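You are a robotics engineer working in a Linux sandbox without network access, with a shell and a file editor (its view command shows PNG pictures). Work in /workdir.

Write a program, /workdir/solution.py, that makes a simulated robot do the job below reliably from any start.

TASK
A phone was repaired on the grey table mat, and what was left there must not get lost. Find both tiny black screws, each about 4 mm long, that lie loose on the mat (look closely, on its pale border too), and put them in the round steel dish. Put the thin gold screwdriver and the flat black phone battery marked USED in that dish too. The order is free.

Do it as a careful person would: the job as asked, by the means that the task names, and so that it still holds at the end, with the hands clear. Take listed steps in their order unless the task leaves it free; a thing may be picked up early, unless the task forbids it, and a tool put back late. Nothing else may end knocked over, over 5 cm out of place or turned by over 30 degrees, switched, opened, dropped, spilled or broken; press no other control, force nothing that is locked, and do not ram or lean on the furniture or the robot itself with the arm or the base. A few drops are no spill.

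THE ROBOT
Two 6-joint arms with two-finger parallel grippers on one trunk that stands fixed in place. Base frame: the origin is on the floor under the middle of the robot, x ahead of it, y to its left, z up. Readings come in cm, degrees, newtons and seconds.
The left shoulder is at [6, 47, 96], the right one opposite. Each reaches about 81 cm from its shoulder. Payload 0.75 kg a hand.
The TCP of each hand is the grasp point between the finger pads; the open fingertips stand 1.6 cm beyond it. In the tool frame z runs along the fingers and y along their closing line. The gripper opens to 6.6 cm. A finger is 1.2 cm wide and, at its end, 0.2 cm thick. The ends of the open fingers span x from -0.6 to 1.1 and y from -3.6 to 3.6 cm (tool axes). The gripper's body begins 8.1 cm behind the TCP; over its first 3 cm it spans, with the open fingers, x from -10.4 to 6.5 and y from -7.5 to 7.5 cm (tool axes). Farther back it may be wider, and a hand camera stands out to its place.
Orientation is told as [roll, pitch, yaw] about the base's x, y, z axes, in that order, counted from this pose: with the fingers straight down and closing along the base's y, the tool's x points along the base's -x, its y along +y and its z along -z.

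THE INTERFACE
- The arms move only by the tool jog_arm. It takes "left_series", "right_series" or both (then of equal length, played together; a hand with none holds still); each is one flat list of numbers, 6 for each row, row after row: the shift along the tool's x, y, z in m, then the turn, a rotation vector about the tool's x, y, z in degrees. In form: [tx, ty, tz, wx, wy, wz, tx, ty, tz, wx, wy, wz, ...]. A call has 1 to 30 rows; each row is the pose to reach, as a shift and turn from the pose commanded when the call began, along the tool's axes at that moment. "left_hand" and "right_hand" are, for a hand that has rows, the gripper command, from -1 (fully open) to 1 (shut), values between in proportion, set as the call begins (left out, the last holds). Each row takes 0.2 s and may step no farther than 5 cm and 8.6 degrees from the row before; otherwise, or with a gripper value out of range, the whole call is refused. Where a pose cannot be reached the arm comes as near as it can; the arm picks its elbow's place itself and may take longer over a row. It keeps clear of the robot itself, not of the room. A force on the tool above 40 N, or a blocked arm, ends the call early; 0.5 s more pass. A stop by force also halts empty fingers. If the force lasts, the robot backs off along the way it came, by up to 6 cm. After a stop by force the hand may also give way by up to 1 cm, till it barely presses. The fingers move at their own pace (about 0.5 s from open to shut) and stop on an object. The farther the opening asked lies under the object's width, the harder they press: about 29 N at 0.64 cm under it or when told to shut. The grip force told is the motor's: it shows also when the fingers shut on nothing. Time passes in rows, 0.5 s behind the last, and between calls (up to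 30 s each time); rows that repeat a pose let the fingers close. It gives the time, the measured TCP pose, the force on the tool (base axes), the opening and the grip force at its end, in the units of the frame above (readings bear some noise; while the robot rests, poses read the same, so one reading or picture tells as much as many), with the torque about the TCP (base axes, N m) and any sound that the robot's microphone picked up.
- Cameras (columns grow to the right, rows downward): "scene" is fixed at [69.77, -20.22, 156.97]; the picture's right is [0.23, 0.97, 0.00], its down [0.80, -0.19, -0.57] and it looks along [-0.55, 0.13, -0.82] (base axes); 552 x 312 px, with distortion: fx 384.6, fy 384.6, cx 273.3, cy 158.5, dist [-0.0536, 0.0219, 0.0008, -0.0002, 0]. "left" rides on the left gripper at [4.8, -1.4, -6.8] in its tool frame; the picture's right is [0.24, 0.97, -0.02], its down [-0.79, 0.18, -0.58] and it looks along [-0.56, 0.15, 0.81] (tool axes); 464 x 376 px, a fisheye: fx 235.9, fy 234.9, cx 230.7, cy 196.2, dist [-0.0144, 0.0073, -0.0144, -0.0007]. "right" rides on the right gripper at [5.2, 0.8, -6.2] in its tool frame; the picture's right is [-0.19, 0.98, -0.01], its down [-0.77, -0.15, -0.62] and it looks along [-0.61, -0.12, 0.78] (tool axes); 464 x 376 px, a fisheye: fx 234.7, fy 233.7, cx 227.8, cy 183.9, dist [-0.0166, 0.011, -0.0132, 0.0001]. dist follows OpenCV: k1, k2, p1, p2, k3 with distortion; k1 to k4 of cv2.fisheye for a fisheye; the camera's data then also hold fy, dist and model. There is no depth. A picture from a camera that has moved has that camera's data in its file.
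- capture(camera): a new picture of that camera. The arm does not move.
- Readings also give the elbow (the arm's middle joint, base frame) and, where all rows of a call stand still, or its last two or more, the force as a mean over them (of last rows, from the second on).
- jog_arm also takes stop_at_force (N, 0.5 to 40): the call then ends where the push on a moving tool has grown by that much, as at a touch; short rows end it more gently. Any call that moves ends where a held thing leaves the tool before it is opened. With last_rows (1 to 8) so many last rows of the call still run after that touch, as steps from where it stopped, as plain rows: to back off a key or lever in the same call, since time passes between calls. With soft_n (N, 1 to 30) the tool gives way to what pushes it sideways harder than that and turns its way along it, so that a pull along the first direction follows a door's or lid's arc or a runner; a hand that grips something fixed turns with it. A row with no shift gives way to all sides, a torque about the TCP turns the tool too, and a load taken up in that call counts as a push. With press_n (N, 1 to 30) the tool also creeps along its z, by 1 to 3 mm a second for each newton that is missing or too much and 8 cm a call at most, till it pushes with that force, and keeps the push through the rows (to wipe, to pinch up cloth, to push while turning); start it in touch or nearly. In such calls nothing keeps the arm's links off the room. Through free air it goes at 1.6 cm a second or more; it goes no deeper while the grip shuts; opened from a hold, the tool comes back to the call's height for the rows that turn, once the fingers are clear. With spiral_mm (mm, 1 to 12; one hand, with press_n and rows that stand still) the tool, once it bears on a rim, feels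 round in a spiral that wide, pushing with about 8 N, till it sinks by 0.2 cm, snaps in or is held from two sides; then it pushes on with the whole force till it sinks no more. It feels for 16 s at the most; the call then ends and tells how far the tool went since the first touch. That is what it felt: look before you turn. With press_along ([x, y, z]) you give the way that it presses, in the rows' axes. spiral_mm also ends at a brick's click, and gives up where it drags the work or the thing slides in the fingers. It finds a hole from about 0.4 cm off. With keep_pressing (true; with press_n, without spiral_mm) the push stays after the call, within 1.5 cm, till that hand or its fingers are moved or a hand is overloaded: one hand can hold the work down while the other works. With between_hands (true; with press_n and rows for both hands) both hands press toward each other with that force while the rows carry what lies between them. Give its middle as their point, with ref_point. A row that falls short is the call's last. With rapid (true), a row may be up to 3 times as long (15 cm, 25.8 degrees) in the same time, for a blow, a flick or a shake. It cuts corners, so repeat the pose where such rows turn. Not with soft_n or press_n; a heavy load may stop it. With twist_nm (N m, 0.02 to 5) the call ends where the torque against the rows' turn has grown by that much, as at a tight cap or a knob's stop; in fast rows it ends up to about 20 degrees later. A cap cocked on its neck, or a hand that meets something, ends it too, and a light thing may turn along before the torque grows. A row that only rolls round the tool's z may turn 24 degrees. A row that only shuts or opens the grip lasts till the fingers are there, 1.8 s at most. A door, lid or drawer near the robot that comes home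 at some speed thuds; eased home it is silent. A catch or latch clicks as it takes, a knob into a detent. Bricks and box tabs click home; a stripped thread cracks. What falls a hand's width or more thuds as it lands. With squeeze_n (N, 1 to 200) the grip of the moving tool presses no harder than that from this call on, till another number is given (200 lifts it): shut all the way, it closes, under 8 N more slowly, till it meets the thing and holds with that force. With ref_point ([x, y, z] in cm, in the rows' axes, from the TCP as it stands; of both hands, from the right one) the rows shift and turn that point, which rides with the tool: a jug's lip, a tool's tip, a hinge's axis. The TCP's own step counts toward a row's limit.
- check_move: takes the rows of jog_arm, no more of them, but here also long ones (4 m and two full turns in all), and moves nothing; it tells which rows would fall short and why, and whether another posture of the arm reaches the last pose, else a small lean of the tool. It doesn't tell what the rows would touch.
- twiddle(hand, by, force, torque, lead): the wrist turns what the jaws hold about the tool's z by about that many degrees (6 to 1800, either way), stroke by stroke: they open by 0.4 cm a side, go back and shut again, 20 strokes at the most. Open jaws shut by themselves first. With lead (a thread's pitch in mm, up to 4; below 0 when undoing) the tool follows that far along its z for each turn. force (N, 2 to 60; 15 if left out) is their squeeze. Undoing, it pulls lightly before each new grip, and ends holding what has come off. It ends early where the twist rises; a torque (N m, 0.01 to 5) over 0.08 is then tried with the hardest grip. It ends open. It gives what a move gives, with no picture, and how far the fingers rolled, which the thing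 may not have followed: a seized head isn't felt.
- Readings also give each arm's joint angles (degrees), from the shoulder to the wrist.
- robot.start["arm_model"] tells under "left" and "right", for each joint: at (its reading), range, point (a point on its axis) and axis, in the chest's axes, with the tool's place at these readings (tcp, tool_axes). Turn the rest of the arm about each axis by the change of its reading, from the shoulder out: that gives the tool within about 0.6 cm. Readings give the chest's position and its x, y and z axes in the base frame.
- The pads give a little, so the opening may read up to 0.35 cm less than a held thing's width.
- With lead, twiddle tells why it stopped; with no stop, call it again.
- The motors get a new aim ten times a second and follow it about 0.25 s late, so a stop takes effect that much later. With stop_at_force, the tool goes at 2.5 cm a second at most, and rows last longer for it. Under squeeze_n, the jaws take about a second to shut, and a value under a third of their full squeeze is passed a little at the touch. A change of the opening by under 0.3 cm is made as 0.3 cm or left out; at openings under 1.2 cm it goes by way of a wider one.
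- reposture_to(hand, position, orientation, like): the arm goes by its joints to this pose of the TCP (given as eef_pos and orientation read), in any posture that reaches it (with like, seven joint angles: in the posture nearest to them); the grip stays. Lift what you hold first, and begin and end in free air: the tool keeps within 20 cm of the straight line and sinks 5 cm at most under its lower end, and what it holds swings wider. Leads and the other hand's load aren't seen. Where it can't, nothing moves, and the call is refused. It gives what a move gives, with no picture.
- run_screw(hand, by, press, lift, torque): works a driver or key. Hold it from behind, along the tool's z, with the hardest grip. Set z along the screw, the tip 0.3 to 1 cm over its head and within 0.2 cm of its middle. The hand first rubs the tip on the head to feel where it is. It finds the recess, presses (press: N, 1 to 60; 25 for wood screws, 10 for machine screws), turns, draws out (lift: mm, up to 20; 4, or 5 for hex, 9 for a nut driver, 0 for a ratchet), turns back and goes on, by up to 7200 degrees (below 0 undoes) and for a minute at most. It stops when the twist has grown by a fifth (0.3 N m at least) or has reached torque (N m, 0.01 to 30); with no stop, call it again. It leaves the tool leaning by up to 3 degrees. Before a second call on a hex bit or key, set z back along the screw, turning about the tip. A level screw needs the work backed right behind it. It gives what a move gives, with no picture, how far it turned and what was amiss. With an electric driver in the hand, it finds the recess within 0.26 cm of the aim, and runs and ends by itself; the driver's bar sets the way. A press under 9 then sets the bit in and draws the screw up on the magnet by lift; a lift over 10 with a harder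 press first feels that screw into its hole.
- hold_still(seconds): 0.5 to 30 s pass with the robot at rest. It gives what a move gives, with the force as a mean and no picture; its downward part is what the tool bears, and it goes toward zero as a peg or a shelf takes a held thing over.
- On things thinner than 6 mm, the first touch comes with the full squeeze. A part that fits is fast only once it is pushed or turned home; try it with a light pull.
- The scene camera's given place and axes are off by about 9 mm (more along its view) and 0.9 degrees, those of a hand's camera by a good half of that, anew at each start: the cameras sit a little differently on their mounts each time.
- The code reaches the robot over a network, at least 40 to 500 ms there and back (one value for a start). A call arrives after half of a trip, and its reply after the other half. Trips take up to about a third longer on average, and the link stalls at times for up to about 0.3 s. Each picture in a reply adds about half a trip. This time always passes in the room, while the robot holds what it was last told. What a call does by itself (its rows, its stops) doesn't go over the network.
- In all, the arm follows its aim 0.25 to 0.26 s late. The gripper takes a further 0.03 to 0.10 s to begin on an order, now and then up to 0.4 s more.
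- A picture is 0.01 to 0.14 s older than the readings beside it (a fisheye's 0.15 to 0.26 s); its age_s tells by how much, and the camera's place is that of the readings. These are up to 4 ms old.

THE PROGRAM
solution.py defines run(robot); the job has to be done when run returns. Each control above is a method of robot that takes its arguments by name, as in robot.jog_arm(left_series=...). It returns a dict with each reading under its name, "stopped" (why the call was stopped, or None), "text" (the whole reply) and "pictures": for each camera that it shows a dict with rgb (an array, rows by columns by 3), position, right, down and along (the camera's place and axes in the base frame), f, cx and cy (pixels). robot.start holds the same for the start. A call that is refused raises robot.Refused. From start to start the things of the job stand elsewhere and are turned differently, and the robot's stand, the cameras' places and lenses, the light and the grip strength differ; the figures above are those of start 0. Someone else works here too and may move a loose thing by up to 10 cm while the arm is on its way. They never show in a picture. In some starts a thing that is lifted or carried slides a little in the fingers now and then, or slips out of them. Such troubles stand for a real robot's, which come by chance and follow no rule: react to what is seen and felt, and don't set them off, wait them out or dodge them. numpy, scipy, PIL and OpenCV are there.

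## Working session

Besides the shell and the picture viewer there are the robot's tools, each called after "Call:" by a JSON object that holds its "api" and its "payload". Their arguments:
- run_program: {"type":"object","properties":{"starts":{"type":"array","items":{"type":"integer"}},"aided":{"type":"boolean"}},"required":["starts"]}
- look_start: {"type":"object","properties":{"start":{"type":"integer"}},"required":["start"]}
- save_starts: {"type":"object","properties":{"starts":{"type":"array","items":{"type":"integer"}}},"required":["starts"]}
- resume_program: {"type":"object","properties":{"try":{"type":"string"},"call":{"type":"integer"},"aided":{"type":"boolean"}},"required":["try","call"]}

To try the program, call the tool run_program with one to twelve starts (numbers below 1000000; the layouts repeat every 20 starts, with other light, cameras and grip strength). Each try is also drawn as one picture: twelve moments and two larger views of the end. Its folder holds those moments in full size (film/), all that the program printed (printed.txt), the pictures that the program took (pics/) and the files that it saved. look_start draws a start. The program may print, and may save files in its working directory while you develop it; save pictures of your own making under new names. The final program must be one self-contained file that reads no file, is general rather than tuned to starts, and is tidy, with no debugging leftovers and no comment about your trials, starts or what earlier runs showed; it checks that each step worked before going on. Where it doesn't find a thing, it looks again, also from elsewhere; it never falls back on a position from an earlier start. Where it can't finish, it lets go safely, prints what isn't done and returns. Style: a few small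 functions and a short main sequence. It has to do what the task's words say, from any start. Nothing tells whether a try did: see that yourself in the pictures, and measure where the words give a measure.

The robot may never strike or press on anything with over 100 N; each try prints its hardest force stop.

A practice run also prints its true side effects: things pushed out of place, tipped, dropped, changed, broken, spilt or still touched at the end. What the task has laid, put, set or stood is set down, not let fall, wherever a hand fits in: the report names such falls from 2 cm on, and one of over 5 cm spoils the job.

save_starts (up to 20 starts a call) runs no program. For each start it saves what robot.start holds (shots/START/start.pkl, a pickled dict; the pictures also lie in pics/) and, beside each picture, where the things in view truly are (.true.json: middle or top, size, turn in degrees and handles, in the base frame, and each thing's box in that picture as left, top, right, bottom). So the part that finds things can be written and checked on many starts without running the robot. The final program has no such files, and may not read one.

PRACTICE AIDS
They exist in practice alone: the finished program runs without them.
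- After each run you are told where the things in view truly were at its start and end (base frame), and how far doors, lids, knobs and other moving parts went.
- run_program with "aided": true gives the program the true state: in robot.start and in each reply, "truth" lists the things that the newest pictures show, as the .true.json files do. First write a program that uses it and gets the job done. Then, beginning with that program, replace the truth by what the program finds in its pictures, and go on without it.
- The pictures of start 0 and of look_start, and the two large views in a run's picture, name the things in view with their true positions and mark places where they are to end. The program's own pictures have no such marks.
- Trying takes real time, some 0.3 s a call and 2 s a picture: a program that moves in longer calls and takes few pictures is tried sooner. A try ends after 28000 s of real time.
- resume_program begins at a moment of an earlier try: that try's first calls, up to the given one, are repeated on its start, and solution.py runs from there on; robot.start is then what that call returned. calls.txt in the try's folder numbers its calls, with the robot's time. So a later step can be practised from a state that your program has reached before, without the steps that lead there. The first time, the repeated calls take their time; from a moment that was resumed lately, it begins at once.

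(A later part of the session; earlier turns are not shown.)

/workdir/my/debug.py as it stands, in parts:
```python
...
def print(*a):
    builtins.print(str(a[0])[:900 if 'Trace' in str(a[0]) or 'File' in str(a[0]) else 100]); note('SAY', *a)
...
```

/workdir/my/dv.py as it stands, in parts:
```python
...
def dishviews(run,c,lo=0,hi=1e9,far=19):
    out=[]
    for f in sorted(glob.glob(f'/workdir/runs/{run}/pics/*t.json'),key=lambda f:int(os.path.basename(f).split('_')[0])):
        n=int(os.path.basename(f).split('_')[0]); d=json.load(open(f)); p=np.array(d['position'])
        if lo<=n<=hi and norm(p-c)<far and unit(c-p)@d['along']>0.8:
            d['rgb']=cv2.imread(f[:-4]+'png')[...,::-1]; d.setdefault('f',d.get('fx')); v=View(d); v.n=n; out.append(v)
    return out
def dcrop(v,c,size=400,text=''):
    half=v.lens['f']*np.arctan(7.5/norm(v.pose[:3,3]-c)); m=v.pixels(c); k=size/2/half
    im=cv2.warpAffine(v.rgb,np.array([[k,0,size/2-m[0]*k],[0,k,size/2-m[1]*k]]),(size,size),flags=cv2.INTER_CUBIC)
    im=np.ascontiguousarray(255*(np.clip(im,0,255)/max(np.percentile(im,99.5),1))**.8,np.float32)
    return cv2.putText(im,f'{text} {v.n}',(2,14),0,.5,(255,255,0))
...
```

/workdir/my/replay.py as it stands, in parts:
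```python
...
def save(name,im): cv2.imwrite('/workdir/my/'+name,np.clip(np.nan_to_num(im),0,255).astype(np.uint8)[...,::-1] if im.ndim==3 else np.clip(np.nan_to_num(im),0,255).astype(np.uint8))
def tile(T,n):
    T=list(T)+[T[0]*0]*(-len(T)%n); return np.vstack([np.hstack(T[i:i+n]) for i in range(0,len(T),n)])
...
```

```bash
cd /workdir && sed -n 780,1100p solution.py
```

```text
def strokes(hands, start, way, yaw):
    """Ways to put the fingertips at a point, from which they can go on along a level way."""
    for hand, lean, flip in product(hands, LEANS[:7], (0, 180)):
        tips = pointing(hand, start, yaw + flip, lean)
        if hand.reaches(pose([*way, 0]) @ tips):
            yield lean, hand, tips


# ---------------------------------------------------------------- looking round

class Bench:
    """Both hands, of which one at a time works over the mat, and what is known of the things on it."""

    def __init__(self, robot):
        self.robot, self.hands = robot, [Hand(robot, side) for side in ("right", "left")]
        self.dish, self.last_seen = None, {}
        self.screws, self.pile = [], 0.0          # in the dish: the screws, from its middle, and the height of the rest
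        self.tried = np.zeros(FINE.shape, int)    # how often each spot of the mat was taken for a screw
        self.sweeps, self.dish_shift = 0, np.zeros(2)
        self.grasp = self.taken_at = None         # the held thing from the fingertips, and where these took it

    @property
    def hand(self):
        return self.hands[0]

    def use(self, hand):
        """Make this hand the one at work. It learns its errors from high up before it comes near anything."""
        if hand is not self.hand:
            self.withdraw()
            self.hands.reverse()
        spots = sorted(product((-9, 0, 9), (-16, -6, 6, 16), [0]), key=lambda spot: norm(spot - hand.shoulder()))
        for spot, twisted in zip(np.array(spots), (-50, 20, -20, 50) * 3):
            if hand.mat_sightings >= 4 and hand.fingers_found:
                return
            with suppress(NoWay):
                hand.go(cheapest(viewpoints([hand], spot, HIGH, twisted), "see the mat")[1], within=2)
                hand.look()
        raise Trouble(f"the {hand.side} camera does not find the mat and the fingers")

    def withdraw(self):
        self.hand.rise(LOW)
        self.hand.park()

    def park(self, swing=0):
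        for hand in self.hands:
            hand.park(swing)

    def look_at(self, xy, distance, twisted):
        """A picture of a spot, between wide open fingers."""
        hand, tips = cheapest(viewpoints(self.hands, np.r_[xy[:2], 0], distance, twisted), "see that spot")
        self.use(hand)
        hand.cross(tips, within=1.0)
        if hand.opening < FULL_OPENING - 0.5:
            hand.grip(FULL_OPENING)
        return hand.look()

    def look_twice(self, xy, distance):
        return [self.look_at(xy, distance, twisted) for twisted in (-50, 20)]


def survey(bench):
    """Find the mat, and note where the dish, the battery and the screwdriver seem to be."""
    for swing in (None, 0, 35, -35):
        if swing is not None:
            bench.park(swing)
        mat = find_mat([photograph(bench.robot, camera) for camera in ("scene", "left", "right")])
        if mat is not None:
            break
    else:
        raise NotFound("the mat was not found")
    for hand in bench.hands:
        hand.mat = mat
    for view, kind in product([hand.look() for hand in bench.hands], (DISH, BATTERY, DRIVER)):
        place = locate(kind, [view])
        if place is not None:
            bench.last_seen[kind.name] = place[:2]
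    bench.park()


def spot_in(views, kind, dish):
    """Where the views show the dish, battery or screwdriver, on the mat or in the dish; else None."""
    place = locate(kind, views)
    if kind is DISH or (place is not None and not in_dish(dish, place)):
        return place
    place = locate(kind, views, dish_floor(dish) + 0.1)
    return place if place is not None and in_dish(dish, place) else None


def find(bench, kind):
    """Look for the dish, battery or screwdriver where it was last seen, then from all over the mat."""
    last = bench.last_seen.get(kind.name, np.zeros(2))
    for station in [None, *sorted(product((-14, -3, 8), (-23, -8, 8, 23)), key=lambda spot: norm(spot - last))]:
        with suppress(NoWay):
            hint = last if station is None else spot_in([bench.look_at(station, HIGH, -20)], kind, bench.dish)
            place = None if hint is None else spot_in(bench.look_twice(hint, 13), kind, bench.dish)
            if place is not None:
                bench.last_seen[kind.name] = place[:2]
                return place
    raise NotFound(f"the {kind.name} was not found")


def find_screw(bench):
    """Sweep the mat from close by, outward from the other parts, until a lone speck shows from several sides."""
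    origin = bench.last_seen.get("screw", bench.last_seen.get("battery", bench.dish[:2]))
    stations = [origin, *np.array(list(product(np.arange(-15.5, 19, 5.5), np.arange(-25, 26, 8.3))))]
    evidence, on_mat = np.zeros((3, *FINE.shape)), beyond(FINE.xy, MAT, 4.0) < -0.4
    twisted, bench.sweeps = (-40, -15, 30)[bench.sweeps % 3], bench.sweeps + 1
    while stations:
        with suppress(NoWay):
            evidence += specks(bench.look_at(stations.pop(0), LOW, twisted), FINE, 0, bench.dish)
            score, xy = FINE.peak(speck_scores(evidence) * on_mat * (bench.tried < 5))
            if score > SCREW.hint:
                near = norm(FINE.xy - xy, axis=2) < 0.5
                bench.tried += near
                evidence += sum(specks(view, FINE, 0, bench.dish) for view in bench.look_twice(xy, LOW))
                score, xy = FINE.peak(speck_scores(evidence) * near)
                if score > SCREW.proof:
                    bench.last_seen["screw"] = xy
                    return np.r_[xy, 0, SCREW.height]
        stations.sort(key=lambda spot: norm(spot - origin) + norm(spot - bench.hand.tips()[:2, 3]) / 2)
    return find_screw_in_dish(bench)


def find_screw_in_dish(bench):
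    """A screw that is nowhere on the mat may have slipped into the dish, where glints are no sign of clutter."""
    dish, floor = bench.dish, dish_floor(bench.dish)
    views = bench.look_twice(dish[:2] + [0, 2], LOW) + bench.look_twice(dish[:2] - [0, 2], LOW)
    contrast, _, weight = sum(specks(view, FINE, floor) for view in views)
    from_wall = PROFILE[0, 0] * dish[2] - norm(FINE.xy - dish[:2], axis=2)
    contrast[from_wall < 0.3] = 0
    for known in [np.zeros(2), *bench.screws]:    # the very middle of the dish looks like a screw
        contrast[norm(FINE.xy - dish[:2] - known, axis=2) < 0.6] = 0
    score, xy = FINE.peak(speck_scores(np.array([contrast, contrast, weight])) * (from_wall > 0.4))
    if score < 1.4 * SCREW.proof:
        raise NotFound("a screw was not found")
    return np.r_[xy, 0, floor + SCREW.height]


# ---------------------------------------------------------------- the job

def push(bench, start, way):
    """Lower the fingertips to a point by the dish's wall, and move them slowly along a level way."""
    yaw = direction(start[:2] + way / 2 - bench.dish[:2])
    hand, tips = cheapest(strokes(bench.hands, start, way, yaw), "push there")
    bench.use(hand)
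    hand.cross(tips)
    hand.grip(1.6)
    hand.descend(tips, 0)
    for share in (1, 1 - 1 / norm(way)):
        hand.glide(hand.goal(pose([*(share * way), 0]) @ tips), pace=0.6)


def make_room(bench, place):
    """Draw the dish about 2 cm away from a thing that lies too close to it for the fingers."""
    dish, away = bench.dish, unit(bench.dish[:2] - place[:2])
    if norm(bench.dish_shift + 2 * away) > 4.4:
        raise NoWay("the dish is in the way and may not be shifted any farther")
    push(bench, np.r_[dish[:2] + (PROFILE[1, 0] * dish[2] - 2.4) * away, dish_floor(dish) + 1.2], 3.4 * away)
    bench.dish = find(bench, DISH)
    bench.dish_shift += bench.dish[:2] - dish[:2]
    if norm(bench.dish[:2] - dish[:2]) < 0.5:
        raise Trouble("the dish did not give way")


def brush_rim(bench, kind):
    """A thing that slipped on its way may lean on the dish from outside. Push it sideways until it lies flat."""
    dish, outward = bench.dish, unit(bench.taken_at[:2, 3] - bench.dish[:2])
    middle, along = dish[:2] + (dish[2] + 2.2) * outward, outward[::-1] * [1, -1]
    along = min(along, -along, key=lambda way: (beyond(middle + 9 * way, MAT) > -5, way[0]))
    bench.last_seen[kind.name] = middle + 6 * along
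    push(bench, np.r_[middle - 7 * along, 1.5], 11 * along)


def choose_grasp(bench, kind, place):
    """The hand and the pose with which to take a thing. Room is made if the dish leaves none."""
    while True:
        try:
            return cheapest(grasps(bench.hands, kind, place, bench.dish), f"take the {kind.name}")
        except NoWay:
            if norm(place[:2] - bench.dish[:2]) > bench.dish[2] + 7:
                raise
        make_room(bench, place)


def pick(bench, kind, place):
    """Come down on a thing, watching it on the way, shut the fingers on it and lift it a little."""
    hand, tips = choose_grasp(bench, kind, place)
    grasp, views = inv(tips) @ lying(place), []
    bench.use(hand)
    hand.cross(above(tips, LOW))
    hand.grip(max(kind.opening, 3.3))
    for height in (5.0, 2.5):
        hand.descend(lying(place) @ inv(grasp), height)
        views.append(hand.look())
        seen = sight(kind, views if kind is SCREW else views[-1:], place)
        place = place if seen is None else seen
    if seen is None and kind is not SCREW:    # from straight above, a screw can shine just like the mat
        raise Trouble(f"the {kind.name} is no longer where it was seen")
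    hand.grip(kind.opening)
    hand.touch(lying(place) @ inv(grasp), 0.45)
    if hand.tips()[2, 3] > place[3] + 0.4:
        raise Trouble(f"the fingers came down on something beside the {kind.name}")
    if kind is SCREW:    # gently, yet not before the fingers are nearly shut, since they rub on the mat
        hand.grip(0.3)
        hand.grip(0, squeeze=6)
    else:
        hand.grip(0)
    if abs(hand.opening - 2 * kind.half[1]) > 0.4:
        raise Trouble(f"the fingers did not get the {kind.name}")
    corners = list(product(np.linspace(-1, 1, 5), (-1, 1), [0]))
    bench.grasp, bench.taken_at, hand.load = grasp, hand.tips(), moved(grasp, np.multiply(corners, [*kind.half, 0]))
    hand.rise(2.5)
    if hand.opening < SHUT and sight(kind, [hand.look()], place) is not None:    # a screw can sink into the pads
        raise Trouble(f"the {kind.name} stayed on the mat")


def put(bench, kind):
    """Set the held thing down in the dish, and give the place where it then lies."""
    hand, dish = bench.hand, bench.dish
    floor, screws = dish_floor(dish) + bench.pile * (kind is not SCREW), [dish[:2] + xy for xy in bench.screws]
    tips = cheapest(placings(hand, kind, bench.grasp, dish, floor, screws), f"set the {kind.name} down")[1]
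    hand.cross(tips, dish[3] + OVER_RIM)
    seen = sight(DISH, [hand.look()], dish)
    if seen is None or norm(seen[:2] - dish[:2]) > 0.7:
        raise Trouble("the dish is no longer where it was seen")
    hand.touch(tips, 0.6)
    thing, views = hand.tips() @ bench.grasp, []
    felt, on_floor = hand.opening > SHUT, hand.tips()[2, 3] > dish_floor(dish) / 2
    hand.release(kind.opening)
    for height in (5.0, 7.5):
        hand.rise(height)
        views.append(hand.look())
    place = np.r_[thing[:2, 3], direction(thing[:, 0]), floor + kind.height]
    seen = sight(kind, views, place)
    if seen is None and kind is SCREW and felt:    # the dish's glints can hide a screw
        seen = place
    if seen is None or not in_dish(dish, seen) or not on_floor:
        bench.last_seen[kind.name] = place[:2]
        raise Trouble(f"the {kind.name} is not seen in the dish where it was set down")
    return seen


def let_go(bench, kind):
    """Open the fingers, after laying what they still hold back where it was taken."""
    hand = bench.hand
    for _ in range(3):
        with suppress(Trouble):
            if len(hand.load):
                hand.cross(bench.taken_at, bench.dish[3] + OVER_RIM)
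                hand.touch(bench.taken_at, 0.6)
            break
    hand.release(kind.opening)


def stow(bench, kind):
    """Find a thing and set it down in the dish, unless it lies there already."""
    place = find_screw(bench) if kind is SCREW else find(bench, kind)
    if not in_dish(bench.dish, place):
        pick(bench, kind, place)
        place = put(bench, kind)
    if kind is SCREW:
        bench.screws.append(place[:2] - bench.dish[:2])
    if kind is BATTERY:
        bench.pile = BATTERY.height


def keep_trying(bench, kind):
    """Stow a thing, beginning afresh after each mishap. Tells whether it is in the dish."""
    troubles = []
    while len(troubles) < 6 and NoWay not in troubles and troubles.count(NotFound) <= troubles.count(Slipped):
        try:
            if troubles[-1:] == [NotFound] and kind is not SCREW:
                brush_rim(bench, kind)
            if troubles or bench.dish is None:
                bench.dish = find(bench, DISH)
            stow(bench, kind)
            return True
        except Trouble as trouble:
            print(trouble)
            troubles.append(type(trouble))
            let_go(bench, kind)
    return False


def run(robot):
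    bench, undone = Bench(robot), [SCREW, SCREW, BATTERY, DRIVER]
    try:
        survey(bench)
        for kind in undone * 3:    # what fails at first may work once the other things are out of the way
            if kind in undone and keep_trying(bench, kind):
                undone.remove(kind)
    except Trouble as trouble:
        print(trouble)
    with suppress(Trouble):
        bench.withdraw()
    print("Not done: " + ", ".join(kind.name for kind in undone) if undone else "All four things are in the dish.")
```

```bash
cd /workdir/my && cat > v25.py <<'E'
from dv import *
D={64:[41.9,3.0,79.6],65:[41.4,4.5,79.8],67:[42.6,-1.4,78.8],68:[45.9,2.8,79.8],69:[38.8,2.1,78.7],72:[57.3,-49.9,78.6],75:[50.8,-59.1,78.6],95:[50.8,-59.1,78.6],76:[50.1,54.9,78.9],79:[40.6,-6.6,80.0],80:[34.0,-8.2,79.1],86:[44.5,9.7,79.1]}
for s,c in D.items():
    c=np.array(c)-[0,0,.7]
    V=dishviews(f'025_start{s}',c,far=24)
    print(s,[v.n for v in V], len(glob.glob(f'/workdir/runs/025_start{s}/pics/*.png')))
E
python3 v25.py; ls ../runs/025_start67; cat ../runs/025_start67/printed.txt
```

```text
64 [24, 26, 85, 104, 107, 118, 124, 128, 147, 164, 167, 204, 221, 225, 272, 287, 290] 53
65 [25, 28, 78, 96, 99, 110, 112, 132, 135, 158, 174, 177, 195, 218, 232, 235, 258, 278, 299, 302] 50
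67 [22, 25, 69, 87, 90, 99, 130, 147, 150, 190, 192, 258, 260, 329, 346, 350] 103
68 [23, 25, 30, 33, 50, 55, 79, 97, 101, 107, 112, 125, 130, 150, 167, 171, 212, 228, 231, 273, 292, 296] 46
69 [24, 27, 40, 46, 50, 72, 90, 93, 97, 102, 135, 152, 155, 187, 208, 211, 257, 274, 278] 49
72 [43, 45, 48, 50, 54, 56, 94, 113, 117, 154, 170, 174, 201, 204, 224, 239, 242, 285, 303, 307] 57
75 [38, 88, 104, 108, 118, 134, 136, 139, 141, 143, 149, 152, 172, 189, 192, 225, 241, 244, 284, 286, 324, 350, 353] 68
95 [31, 47, 50, 91, 107, 111, 121, 137, 139, 141, 143, 146, 151, 155, 174, 189, 192, 224, 242, 245, 277, 298, 302] 58
76 [21, 33, 36, 80, 97, 100, 111, 113, 164, 181, 184, 229, 245, 249, 271, 273, 284, 288, 311, 325, 328] 59
79 [38, 41, 46, 49, 55, 60, 83, 102, 106, 109, 114, 116, 119, 121, 123, 160, 180, 183, 222, 225, 231, 252, 256, 262, 264, 298, 317, 320] 61
80 [27, 33, 35, 51, 85, 102, 106, 109, 112, 114, 120, 123, 140, 145, 162, 165, 201, 217, 221, 268, 291, 294] 51
86 [23, 26, 66, 85, 89, 163, 180, 183, 231, 233, 284, 286, 359, 361, 377, 389, 392, 412, 431, 434, 455, 458, 477, 494, 497] 84
calls.txt
film
film.png
pics
printed.txt
solution.py
the right hand has lost what it held
the battery was not found
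the battery was not found
the battery was not found
the battery was not found
Not done: battery
```

```bash
cd /workdir/my && cat > v25b.py <<'E'
from dv import *
D={64:[41.9,3.0,79.6],65:[41.4,4.5,79.8],67:[42.6,-1.4,78.8],68:[45.9,2.8,79.8],69:[38.8,2.1,78.7],72:[57.3,-49.9,78.6],75:[50.8,-59.1,78.6],95:[50.8,-59.1,78.6],76:[50.1,54.9,78.9],79:[40.6,-6.6,80.0],80:[34.0,-8.2,79.1],86:[44.5,9.7,79.1]}
S=[int(a) for a in sys.argv[1:]]
T=[]
for s in S:
    c=np.array(D[s])-[0,0,.7]
    V=dishviews(f'025_start{s}',c,far=19)
    T+= [dcrop(v,c,400,str(s)) for v in V[-4:]]
save('a.png',tile(T,4))
E
python3 v25b.py 64 65 68
```

```text
(no output)
```

View /workdir/my/a.png

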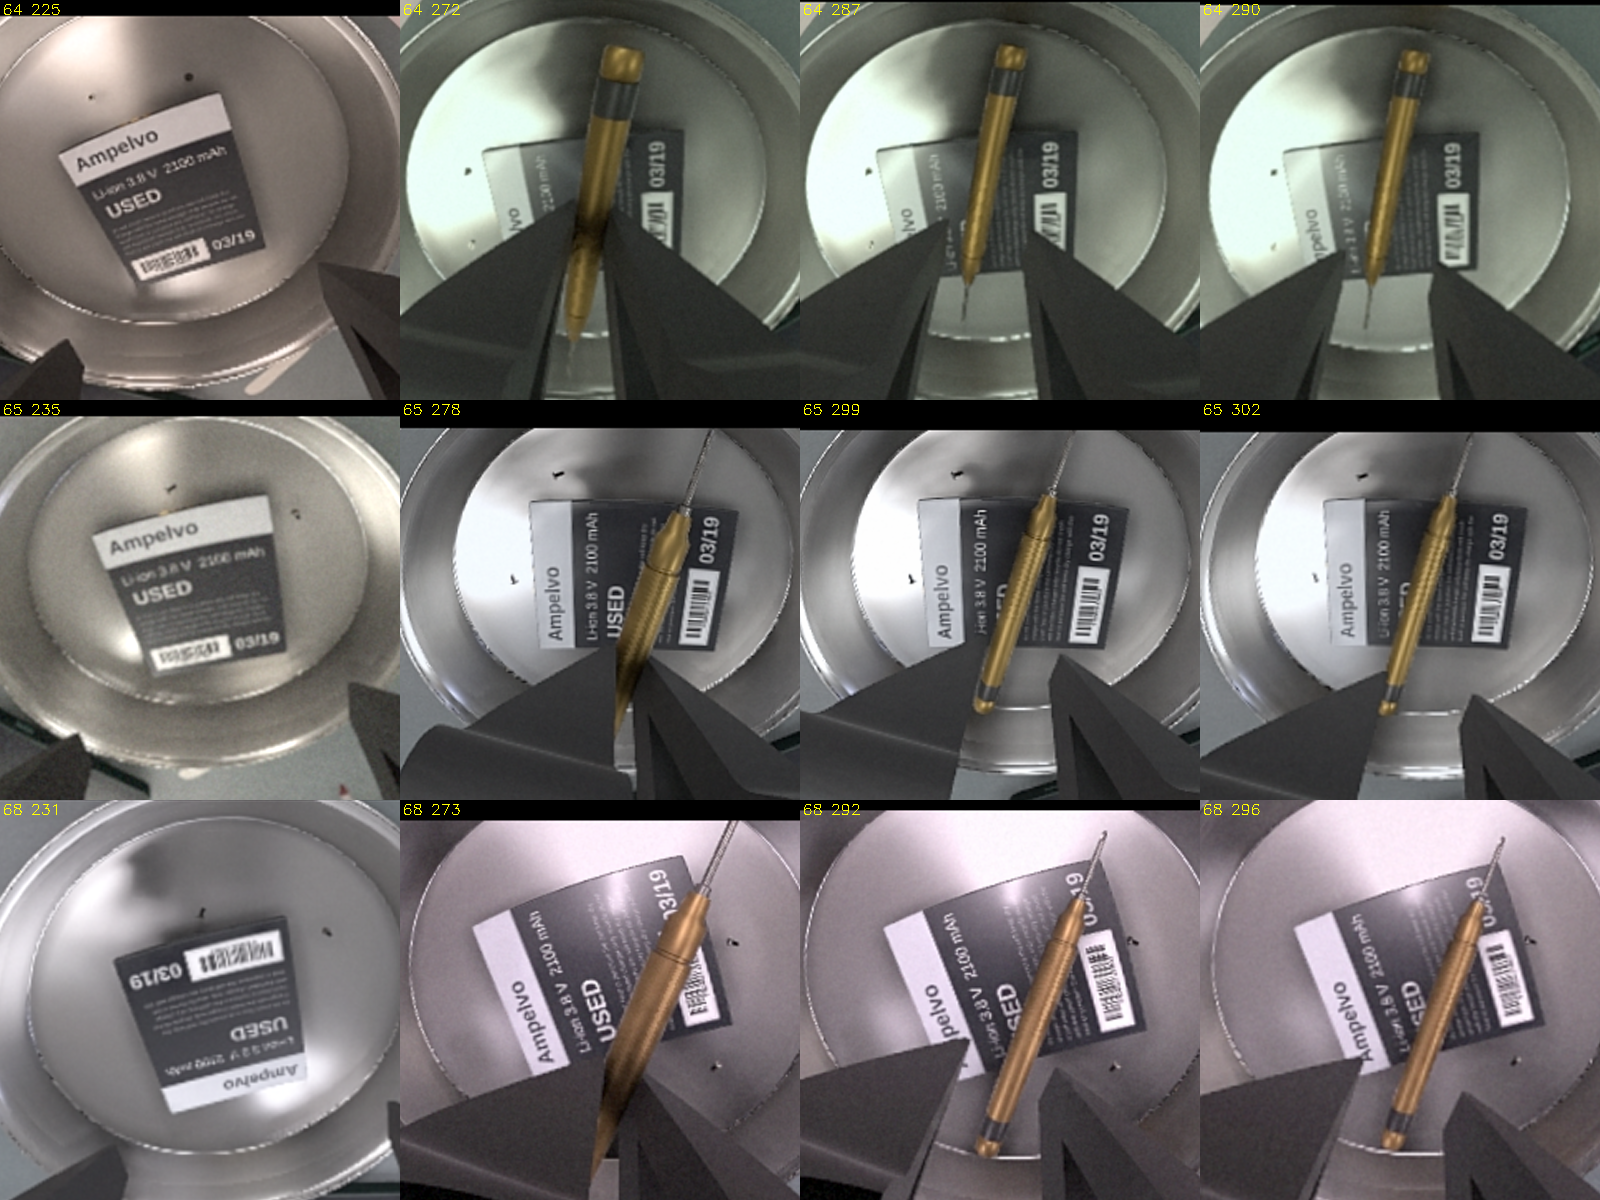

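```bash
cd /workdir/my && python3 v25b.py 69 72 75 76 && cp a.png b.png && python3 v25b.py 79 80 86 95
```

```text
(no output)
```

View /workdir/my/b.png

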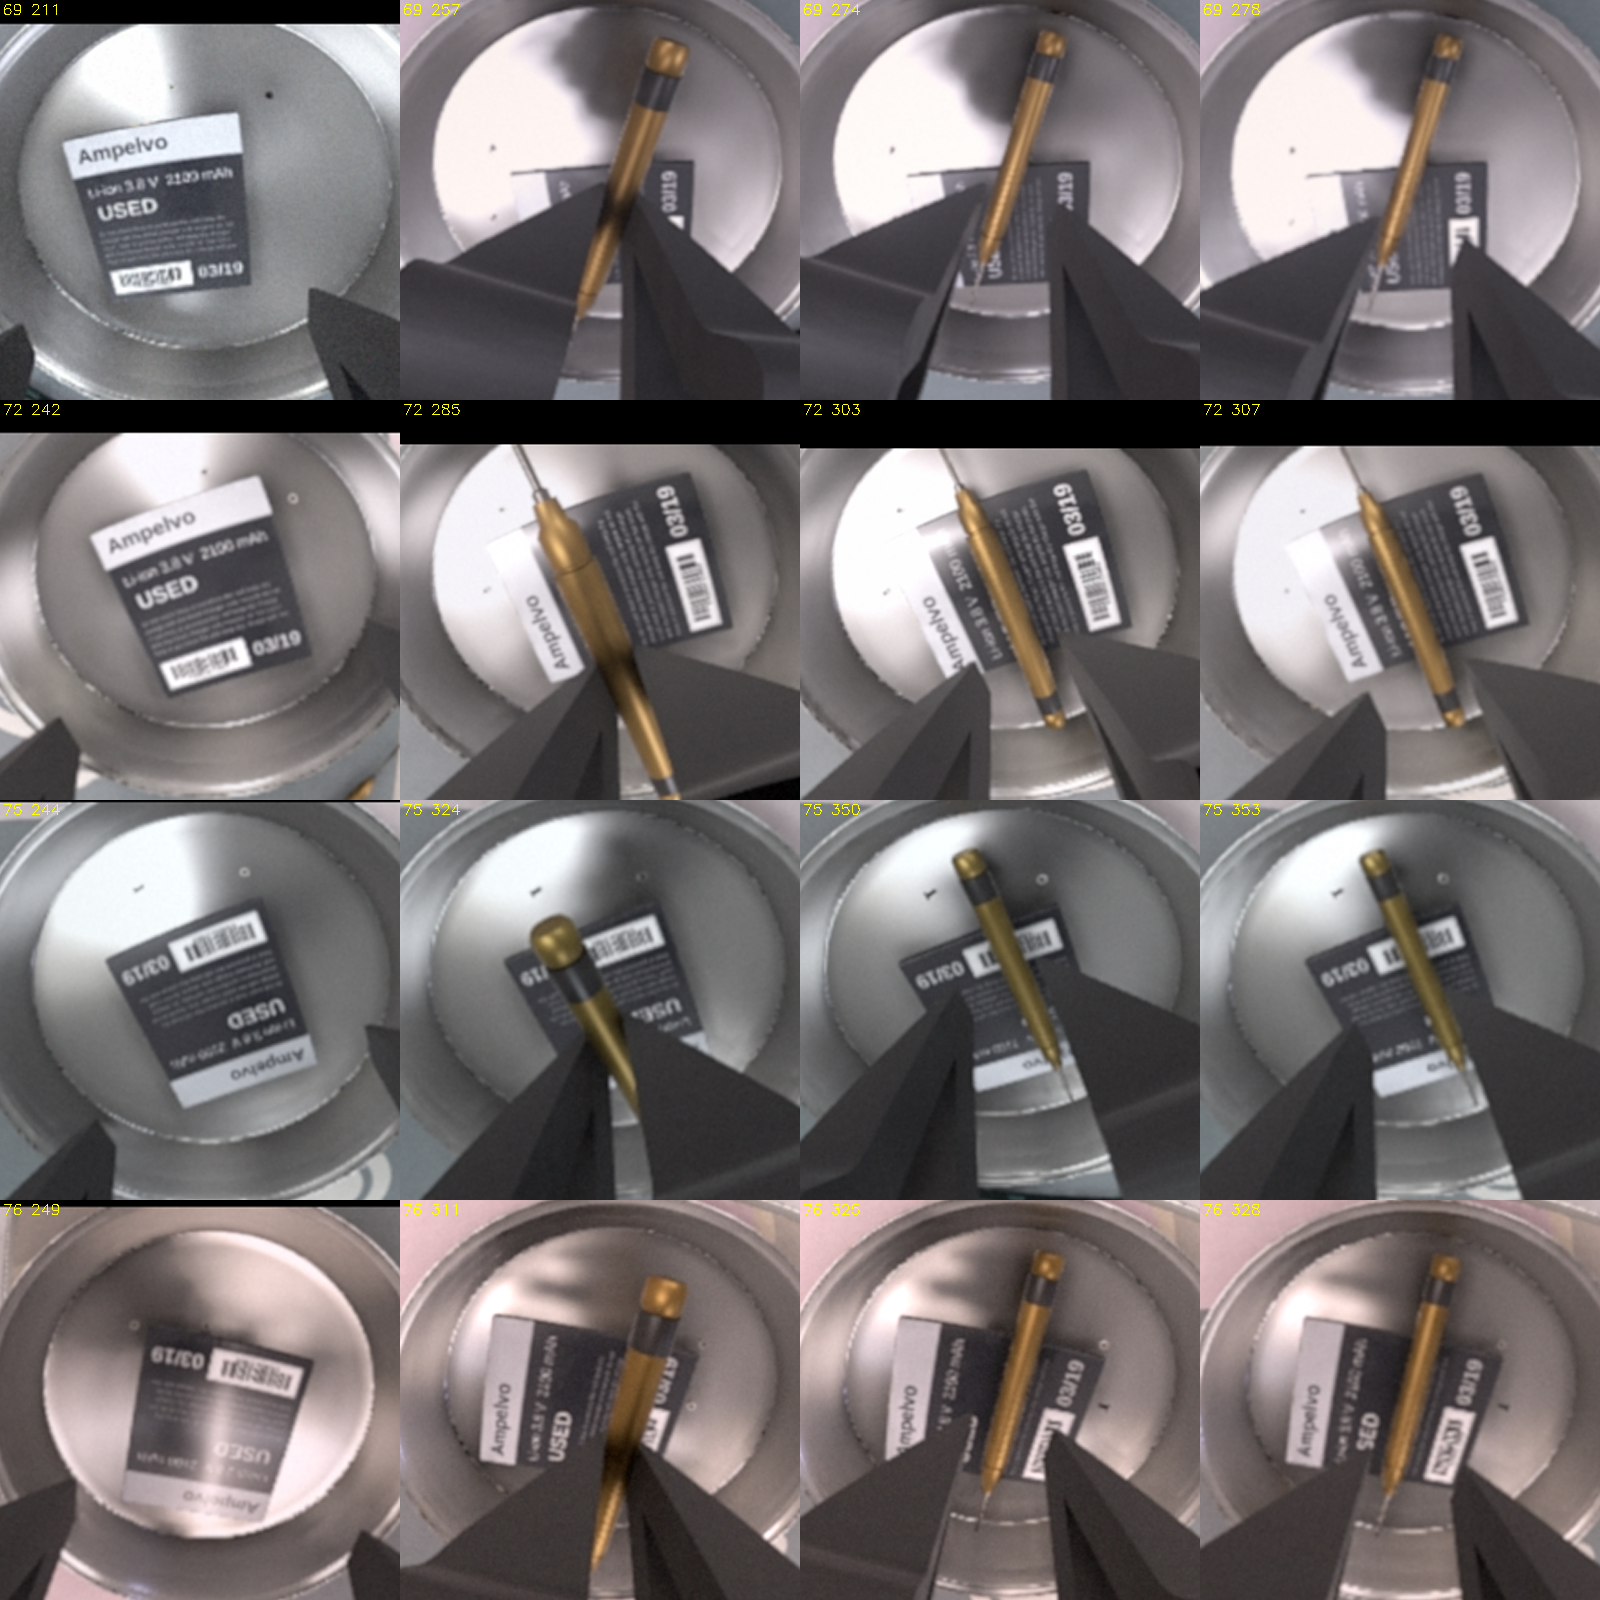

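View /workdir/my/a.png

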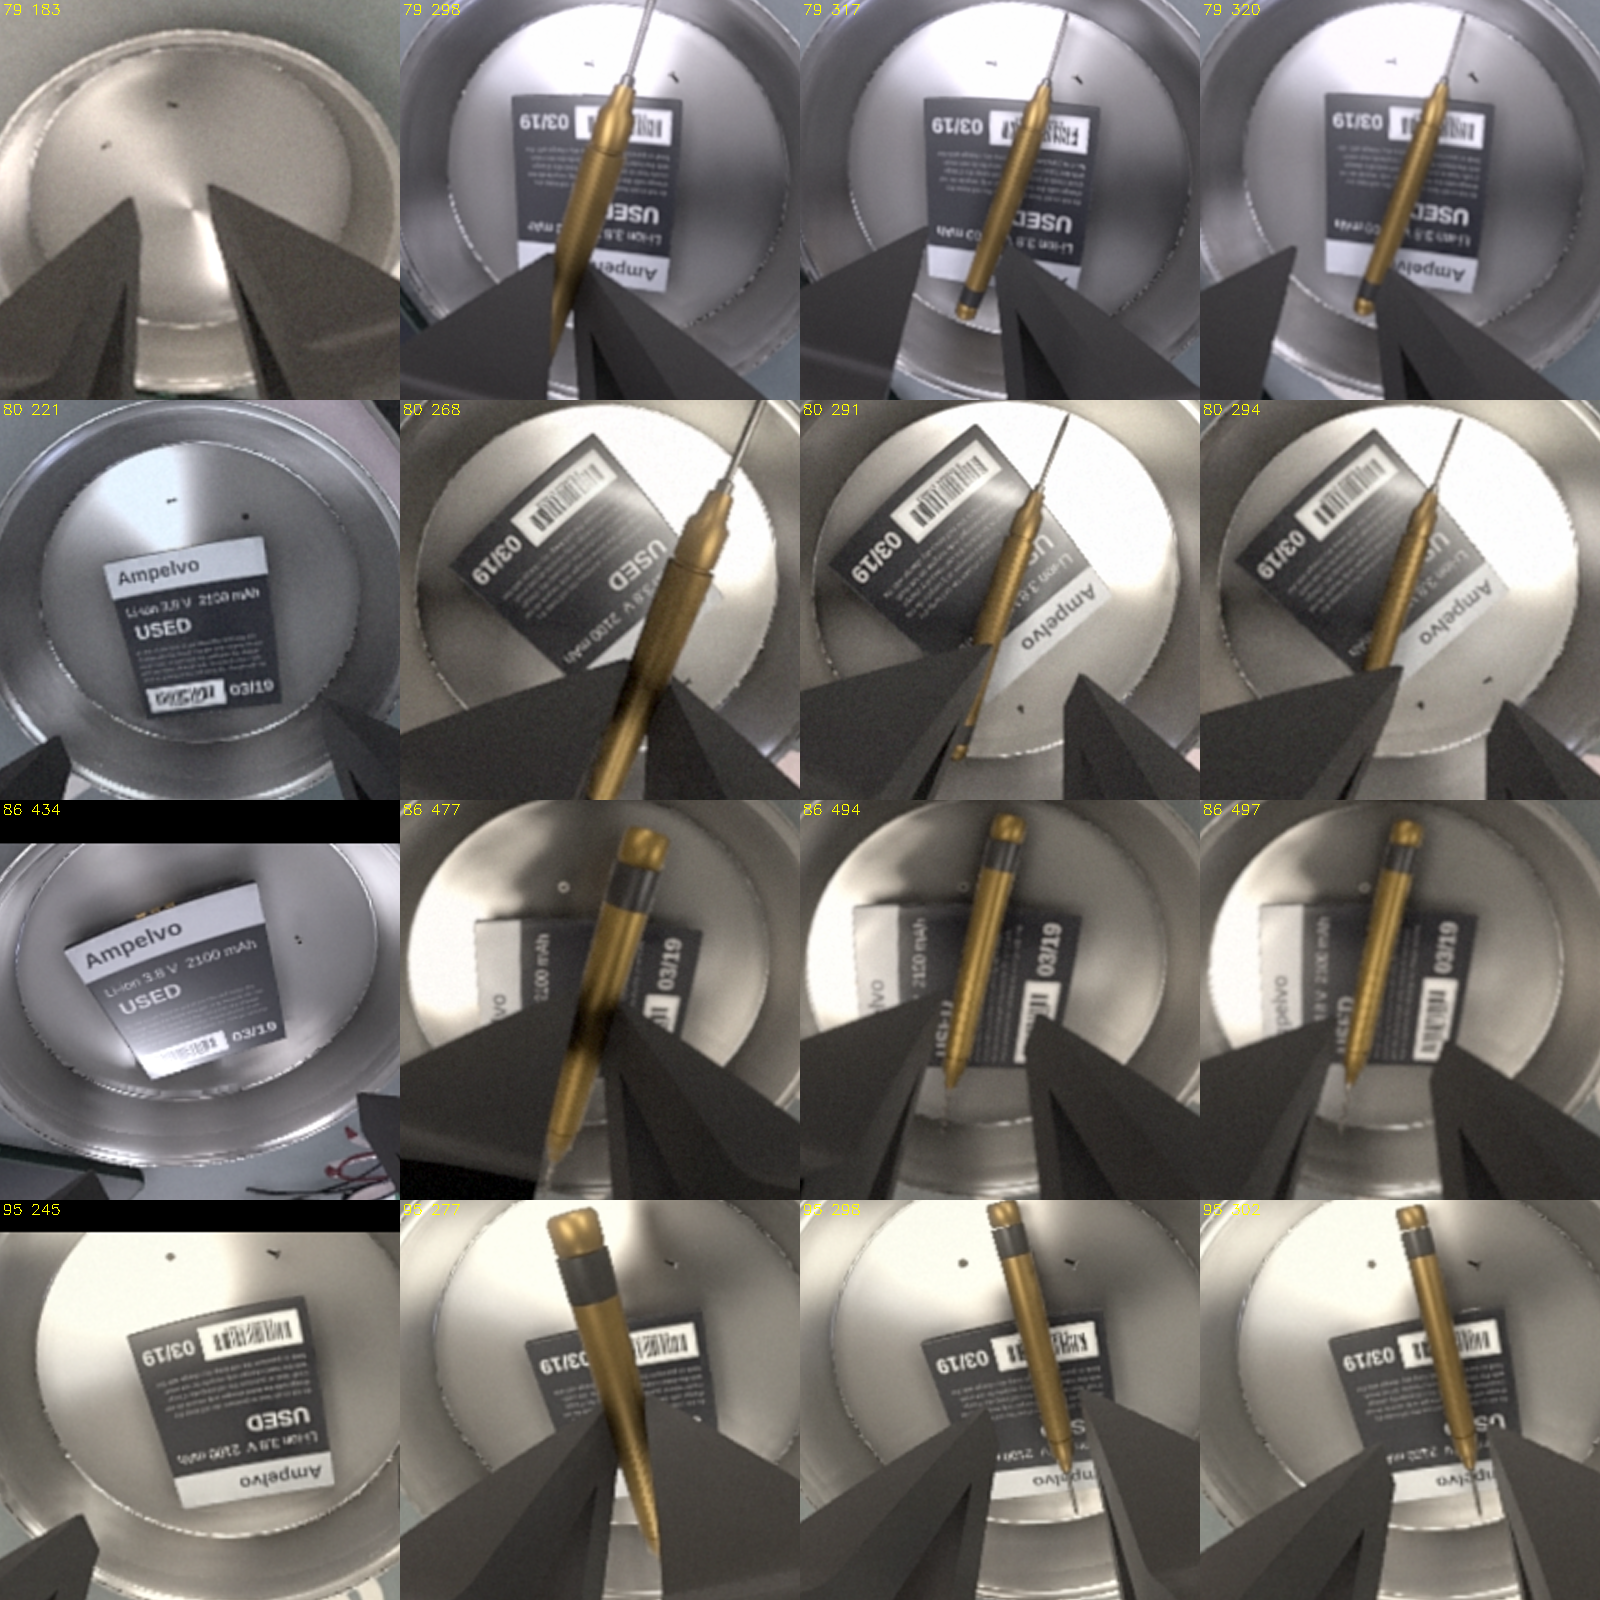

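```bash
cd /workdir/my && cat ../runs/025_start86/printed.txt; cat > v25c.py <<'E'
from dv import *
c=np.array([44.5,9.7,78.4])
V=dishviews('025_start86',c,far=25)
print([v.n for v in V])
save('a.png',tile([dcrop(v,c,400,'86') for v in V if v.n in (85,89,180,183,231,233,286,361,377,389,392,412,431,434,455,458)],4))
E
python3 v25c.py
```

```text
the right hand has lost what it held
the right hand has lost what it held
the battery was not found
All four things are in the dish.
[23, 26, 66, 85, 89, 116, 163, 180, 183, 231, 233, 284, 286, 359, 361, 377, 389, 392, 412, 431, 434, 455, 458, 477, 494, 497]
```

View /workdir/my/a.png

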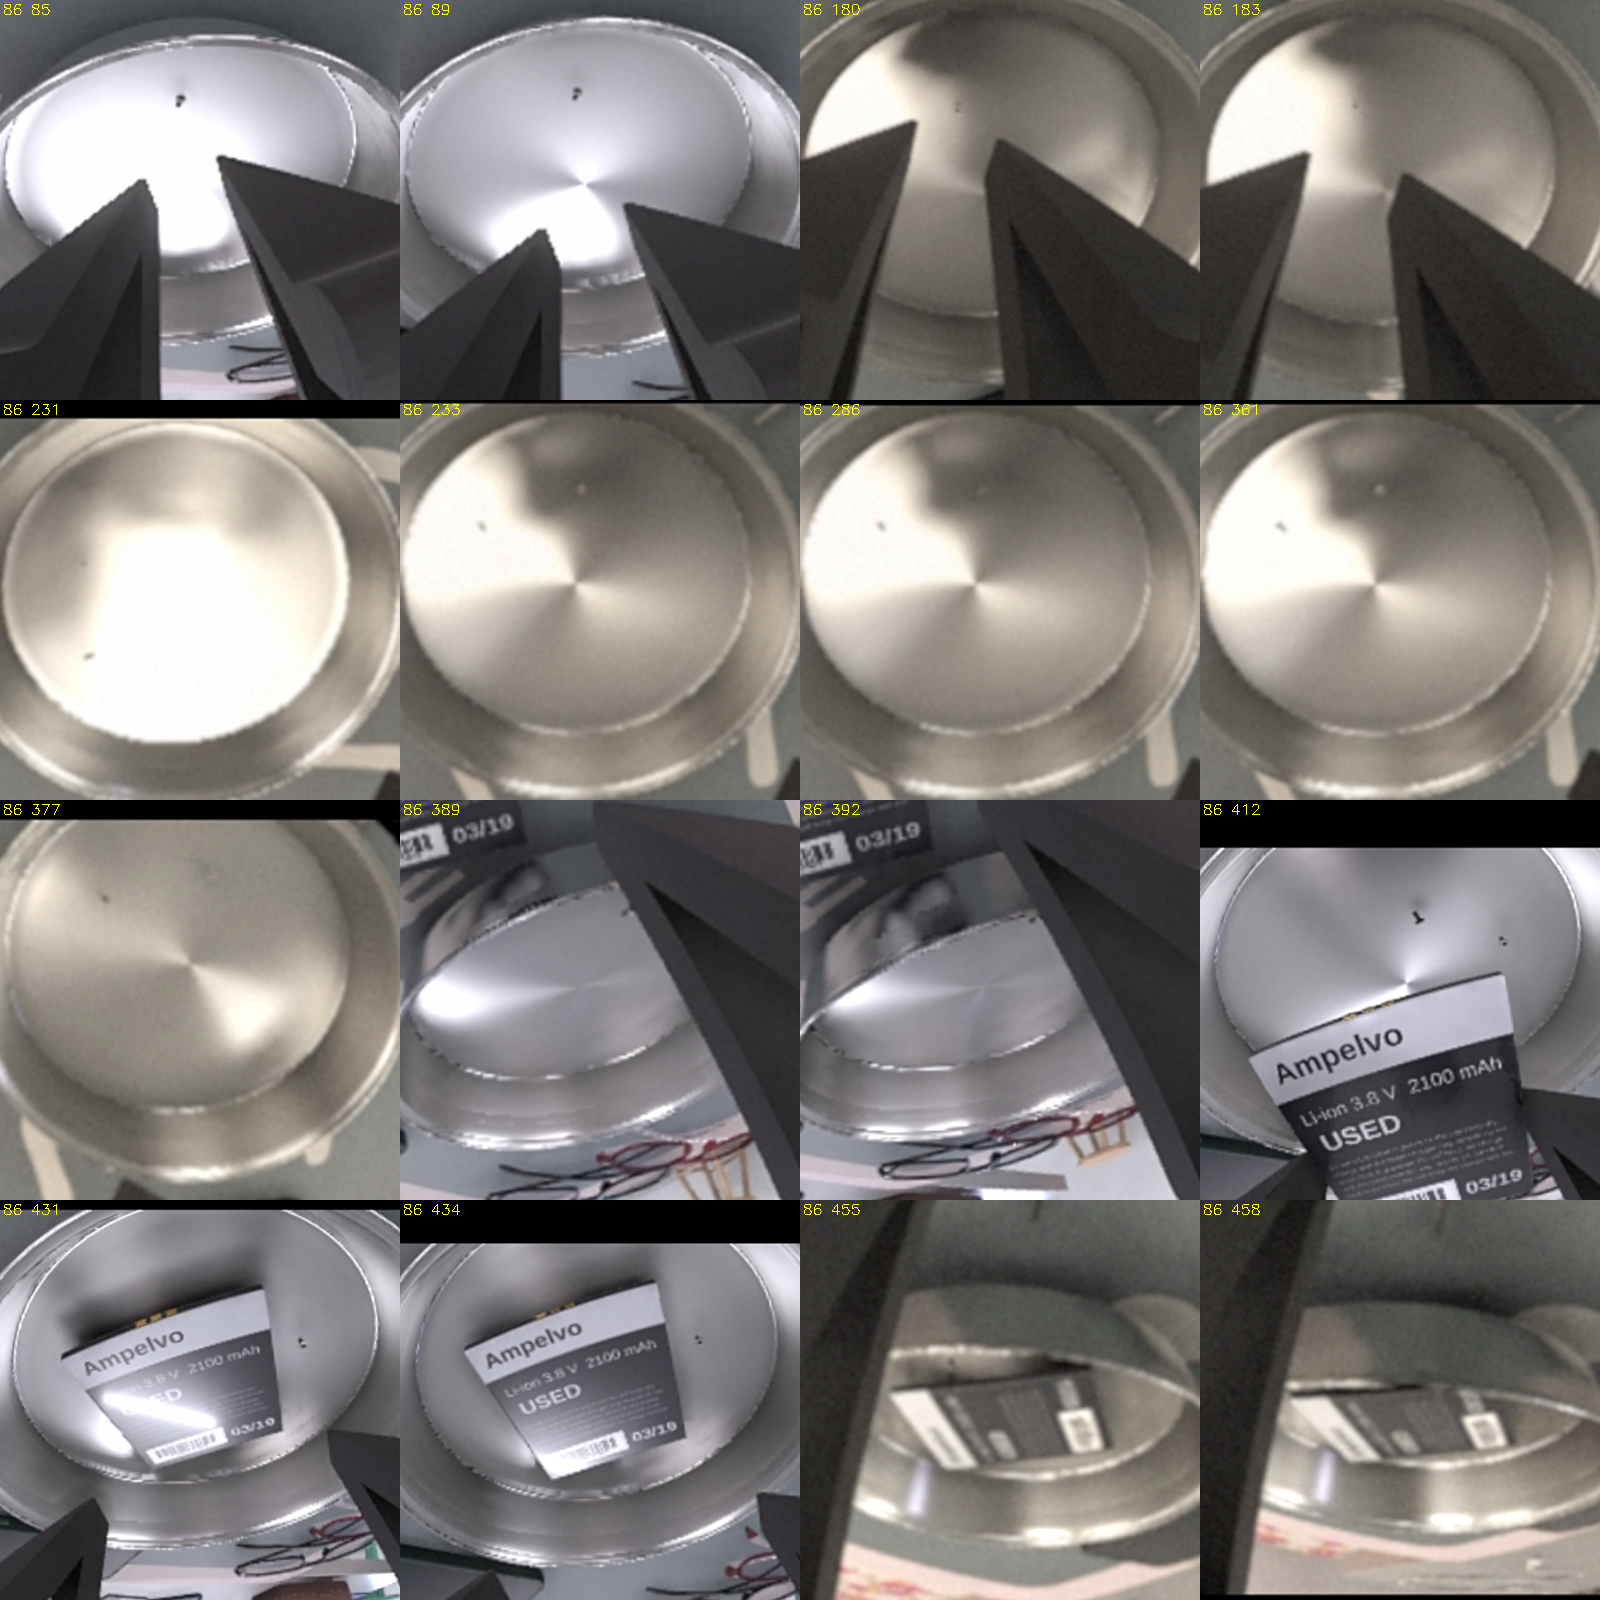

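```bash
cd /workdir/my; cat > v25c.py <<'E'
from dv import *
c=np.array([45.5,-7,78.6])
V=dishviews('025_start67',c,far=32)
print([v.n for v in V])
V=[v for v in V if v.n>170]
save('a.png',tile([dcrop(v,c,400,'67') for v in V[:16]],4))
E
python3 v25c.py; sed -n 165,200p ../runs/025_start67/calls.txt | cut -c1-200
```

```text
[15, 17, 20, 22, 25, 33, 69, 87, 90, 96, 99, 105, 109, 130, 147, 150, 190, 192, 203, 206, 210, 222, 227, 258, 260, 262, 264, 267, 269, 271, 283, 285, 329, 346, 350, 356, 358, 362, 364, 366, 379, 381, 396, 398, 401, 403, 405, 417, 419]
165 250.8 s jog_arm
166 250.9 s capture
167 254.6 s jog_arm
168 254.7 s capture
169 257.4 s jog_arm
170 257.6 s capture
171 261.1 s jog_arm
172 261.3 s capture
173 264.7 s jog_arm
174 264.8 s capture
175 267.4 s jog_arm
176 267.6 s capture
177 271.2 s jog_arm
178 271.3 s capture
179 274.5 s jog_arm
180 274.6 s capture
181 277.3 s jog_arm
182 277.4 s capture
183 283.5 s jog_arm
184 285.7 s jog_arm
185 286.6 s reposture_to
186 291.9 s jog_arm
187 292.1 s capture
188 296.3 s jog_arm
189 296.4 s capture
190 299.2 s jog_arm
191 299.4 s capture
192 302.2 s jog_arm
193 302.3 s capture
194 305.9 s jog_arm
195 306.1 s capture
196 308.8 s jog_arm
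197 308.9 s capture
198 312.3 s jog_arm
199 312.5 s capture
200 314.1 s jog_arm
```

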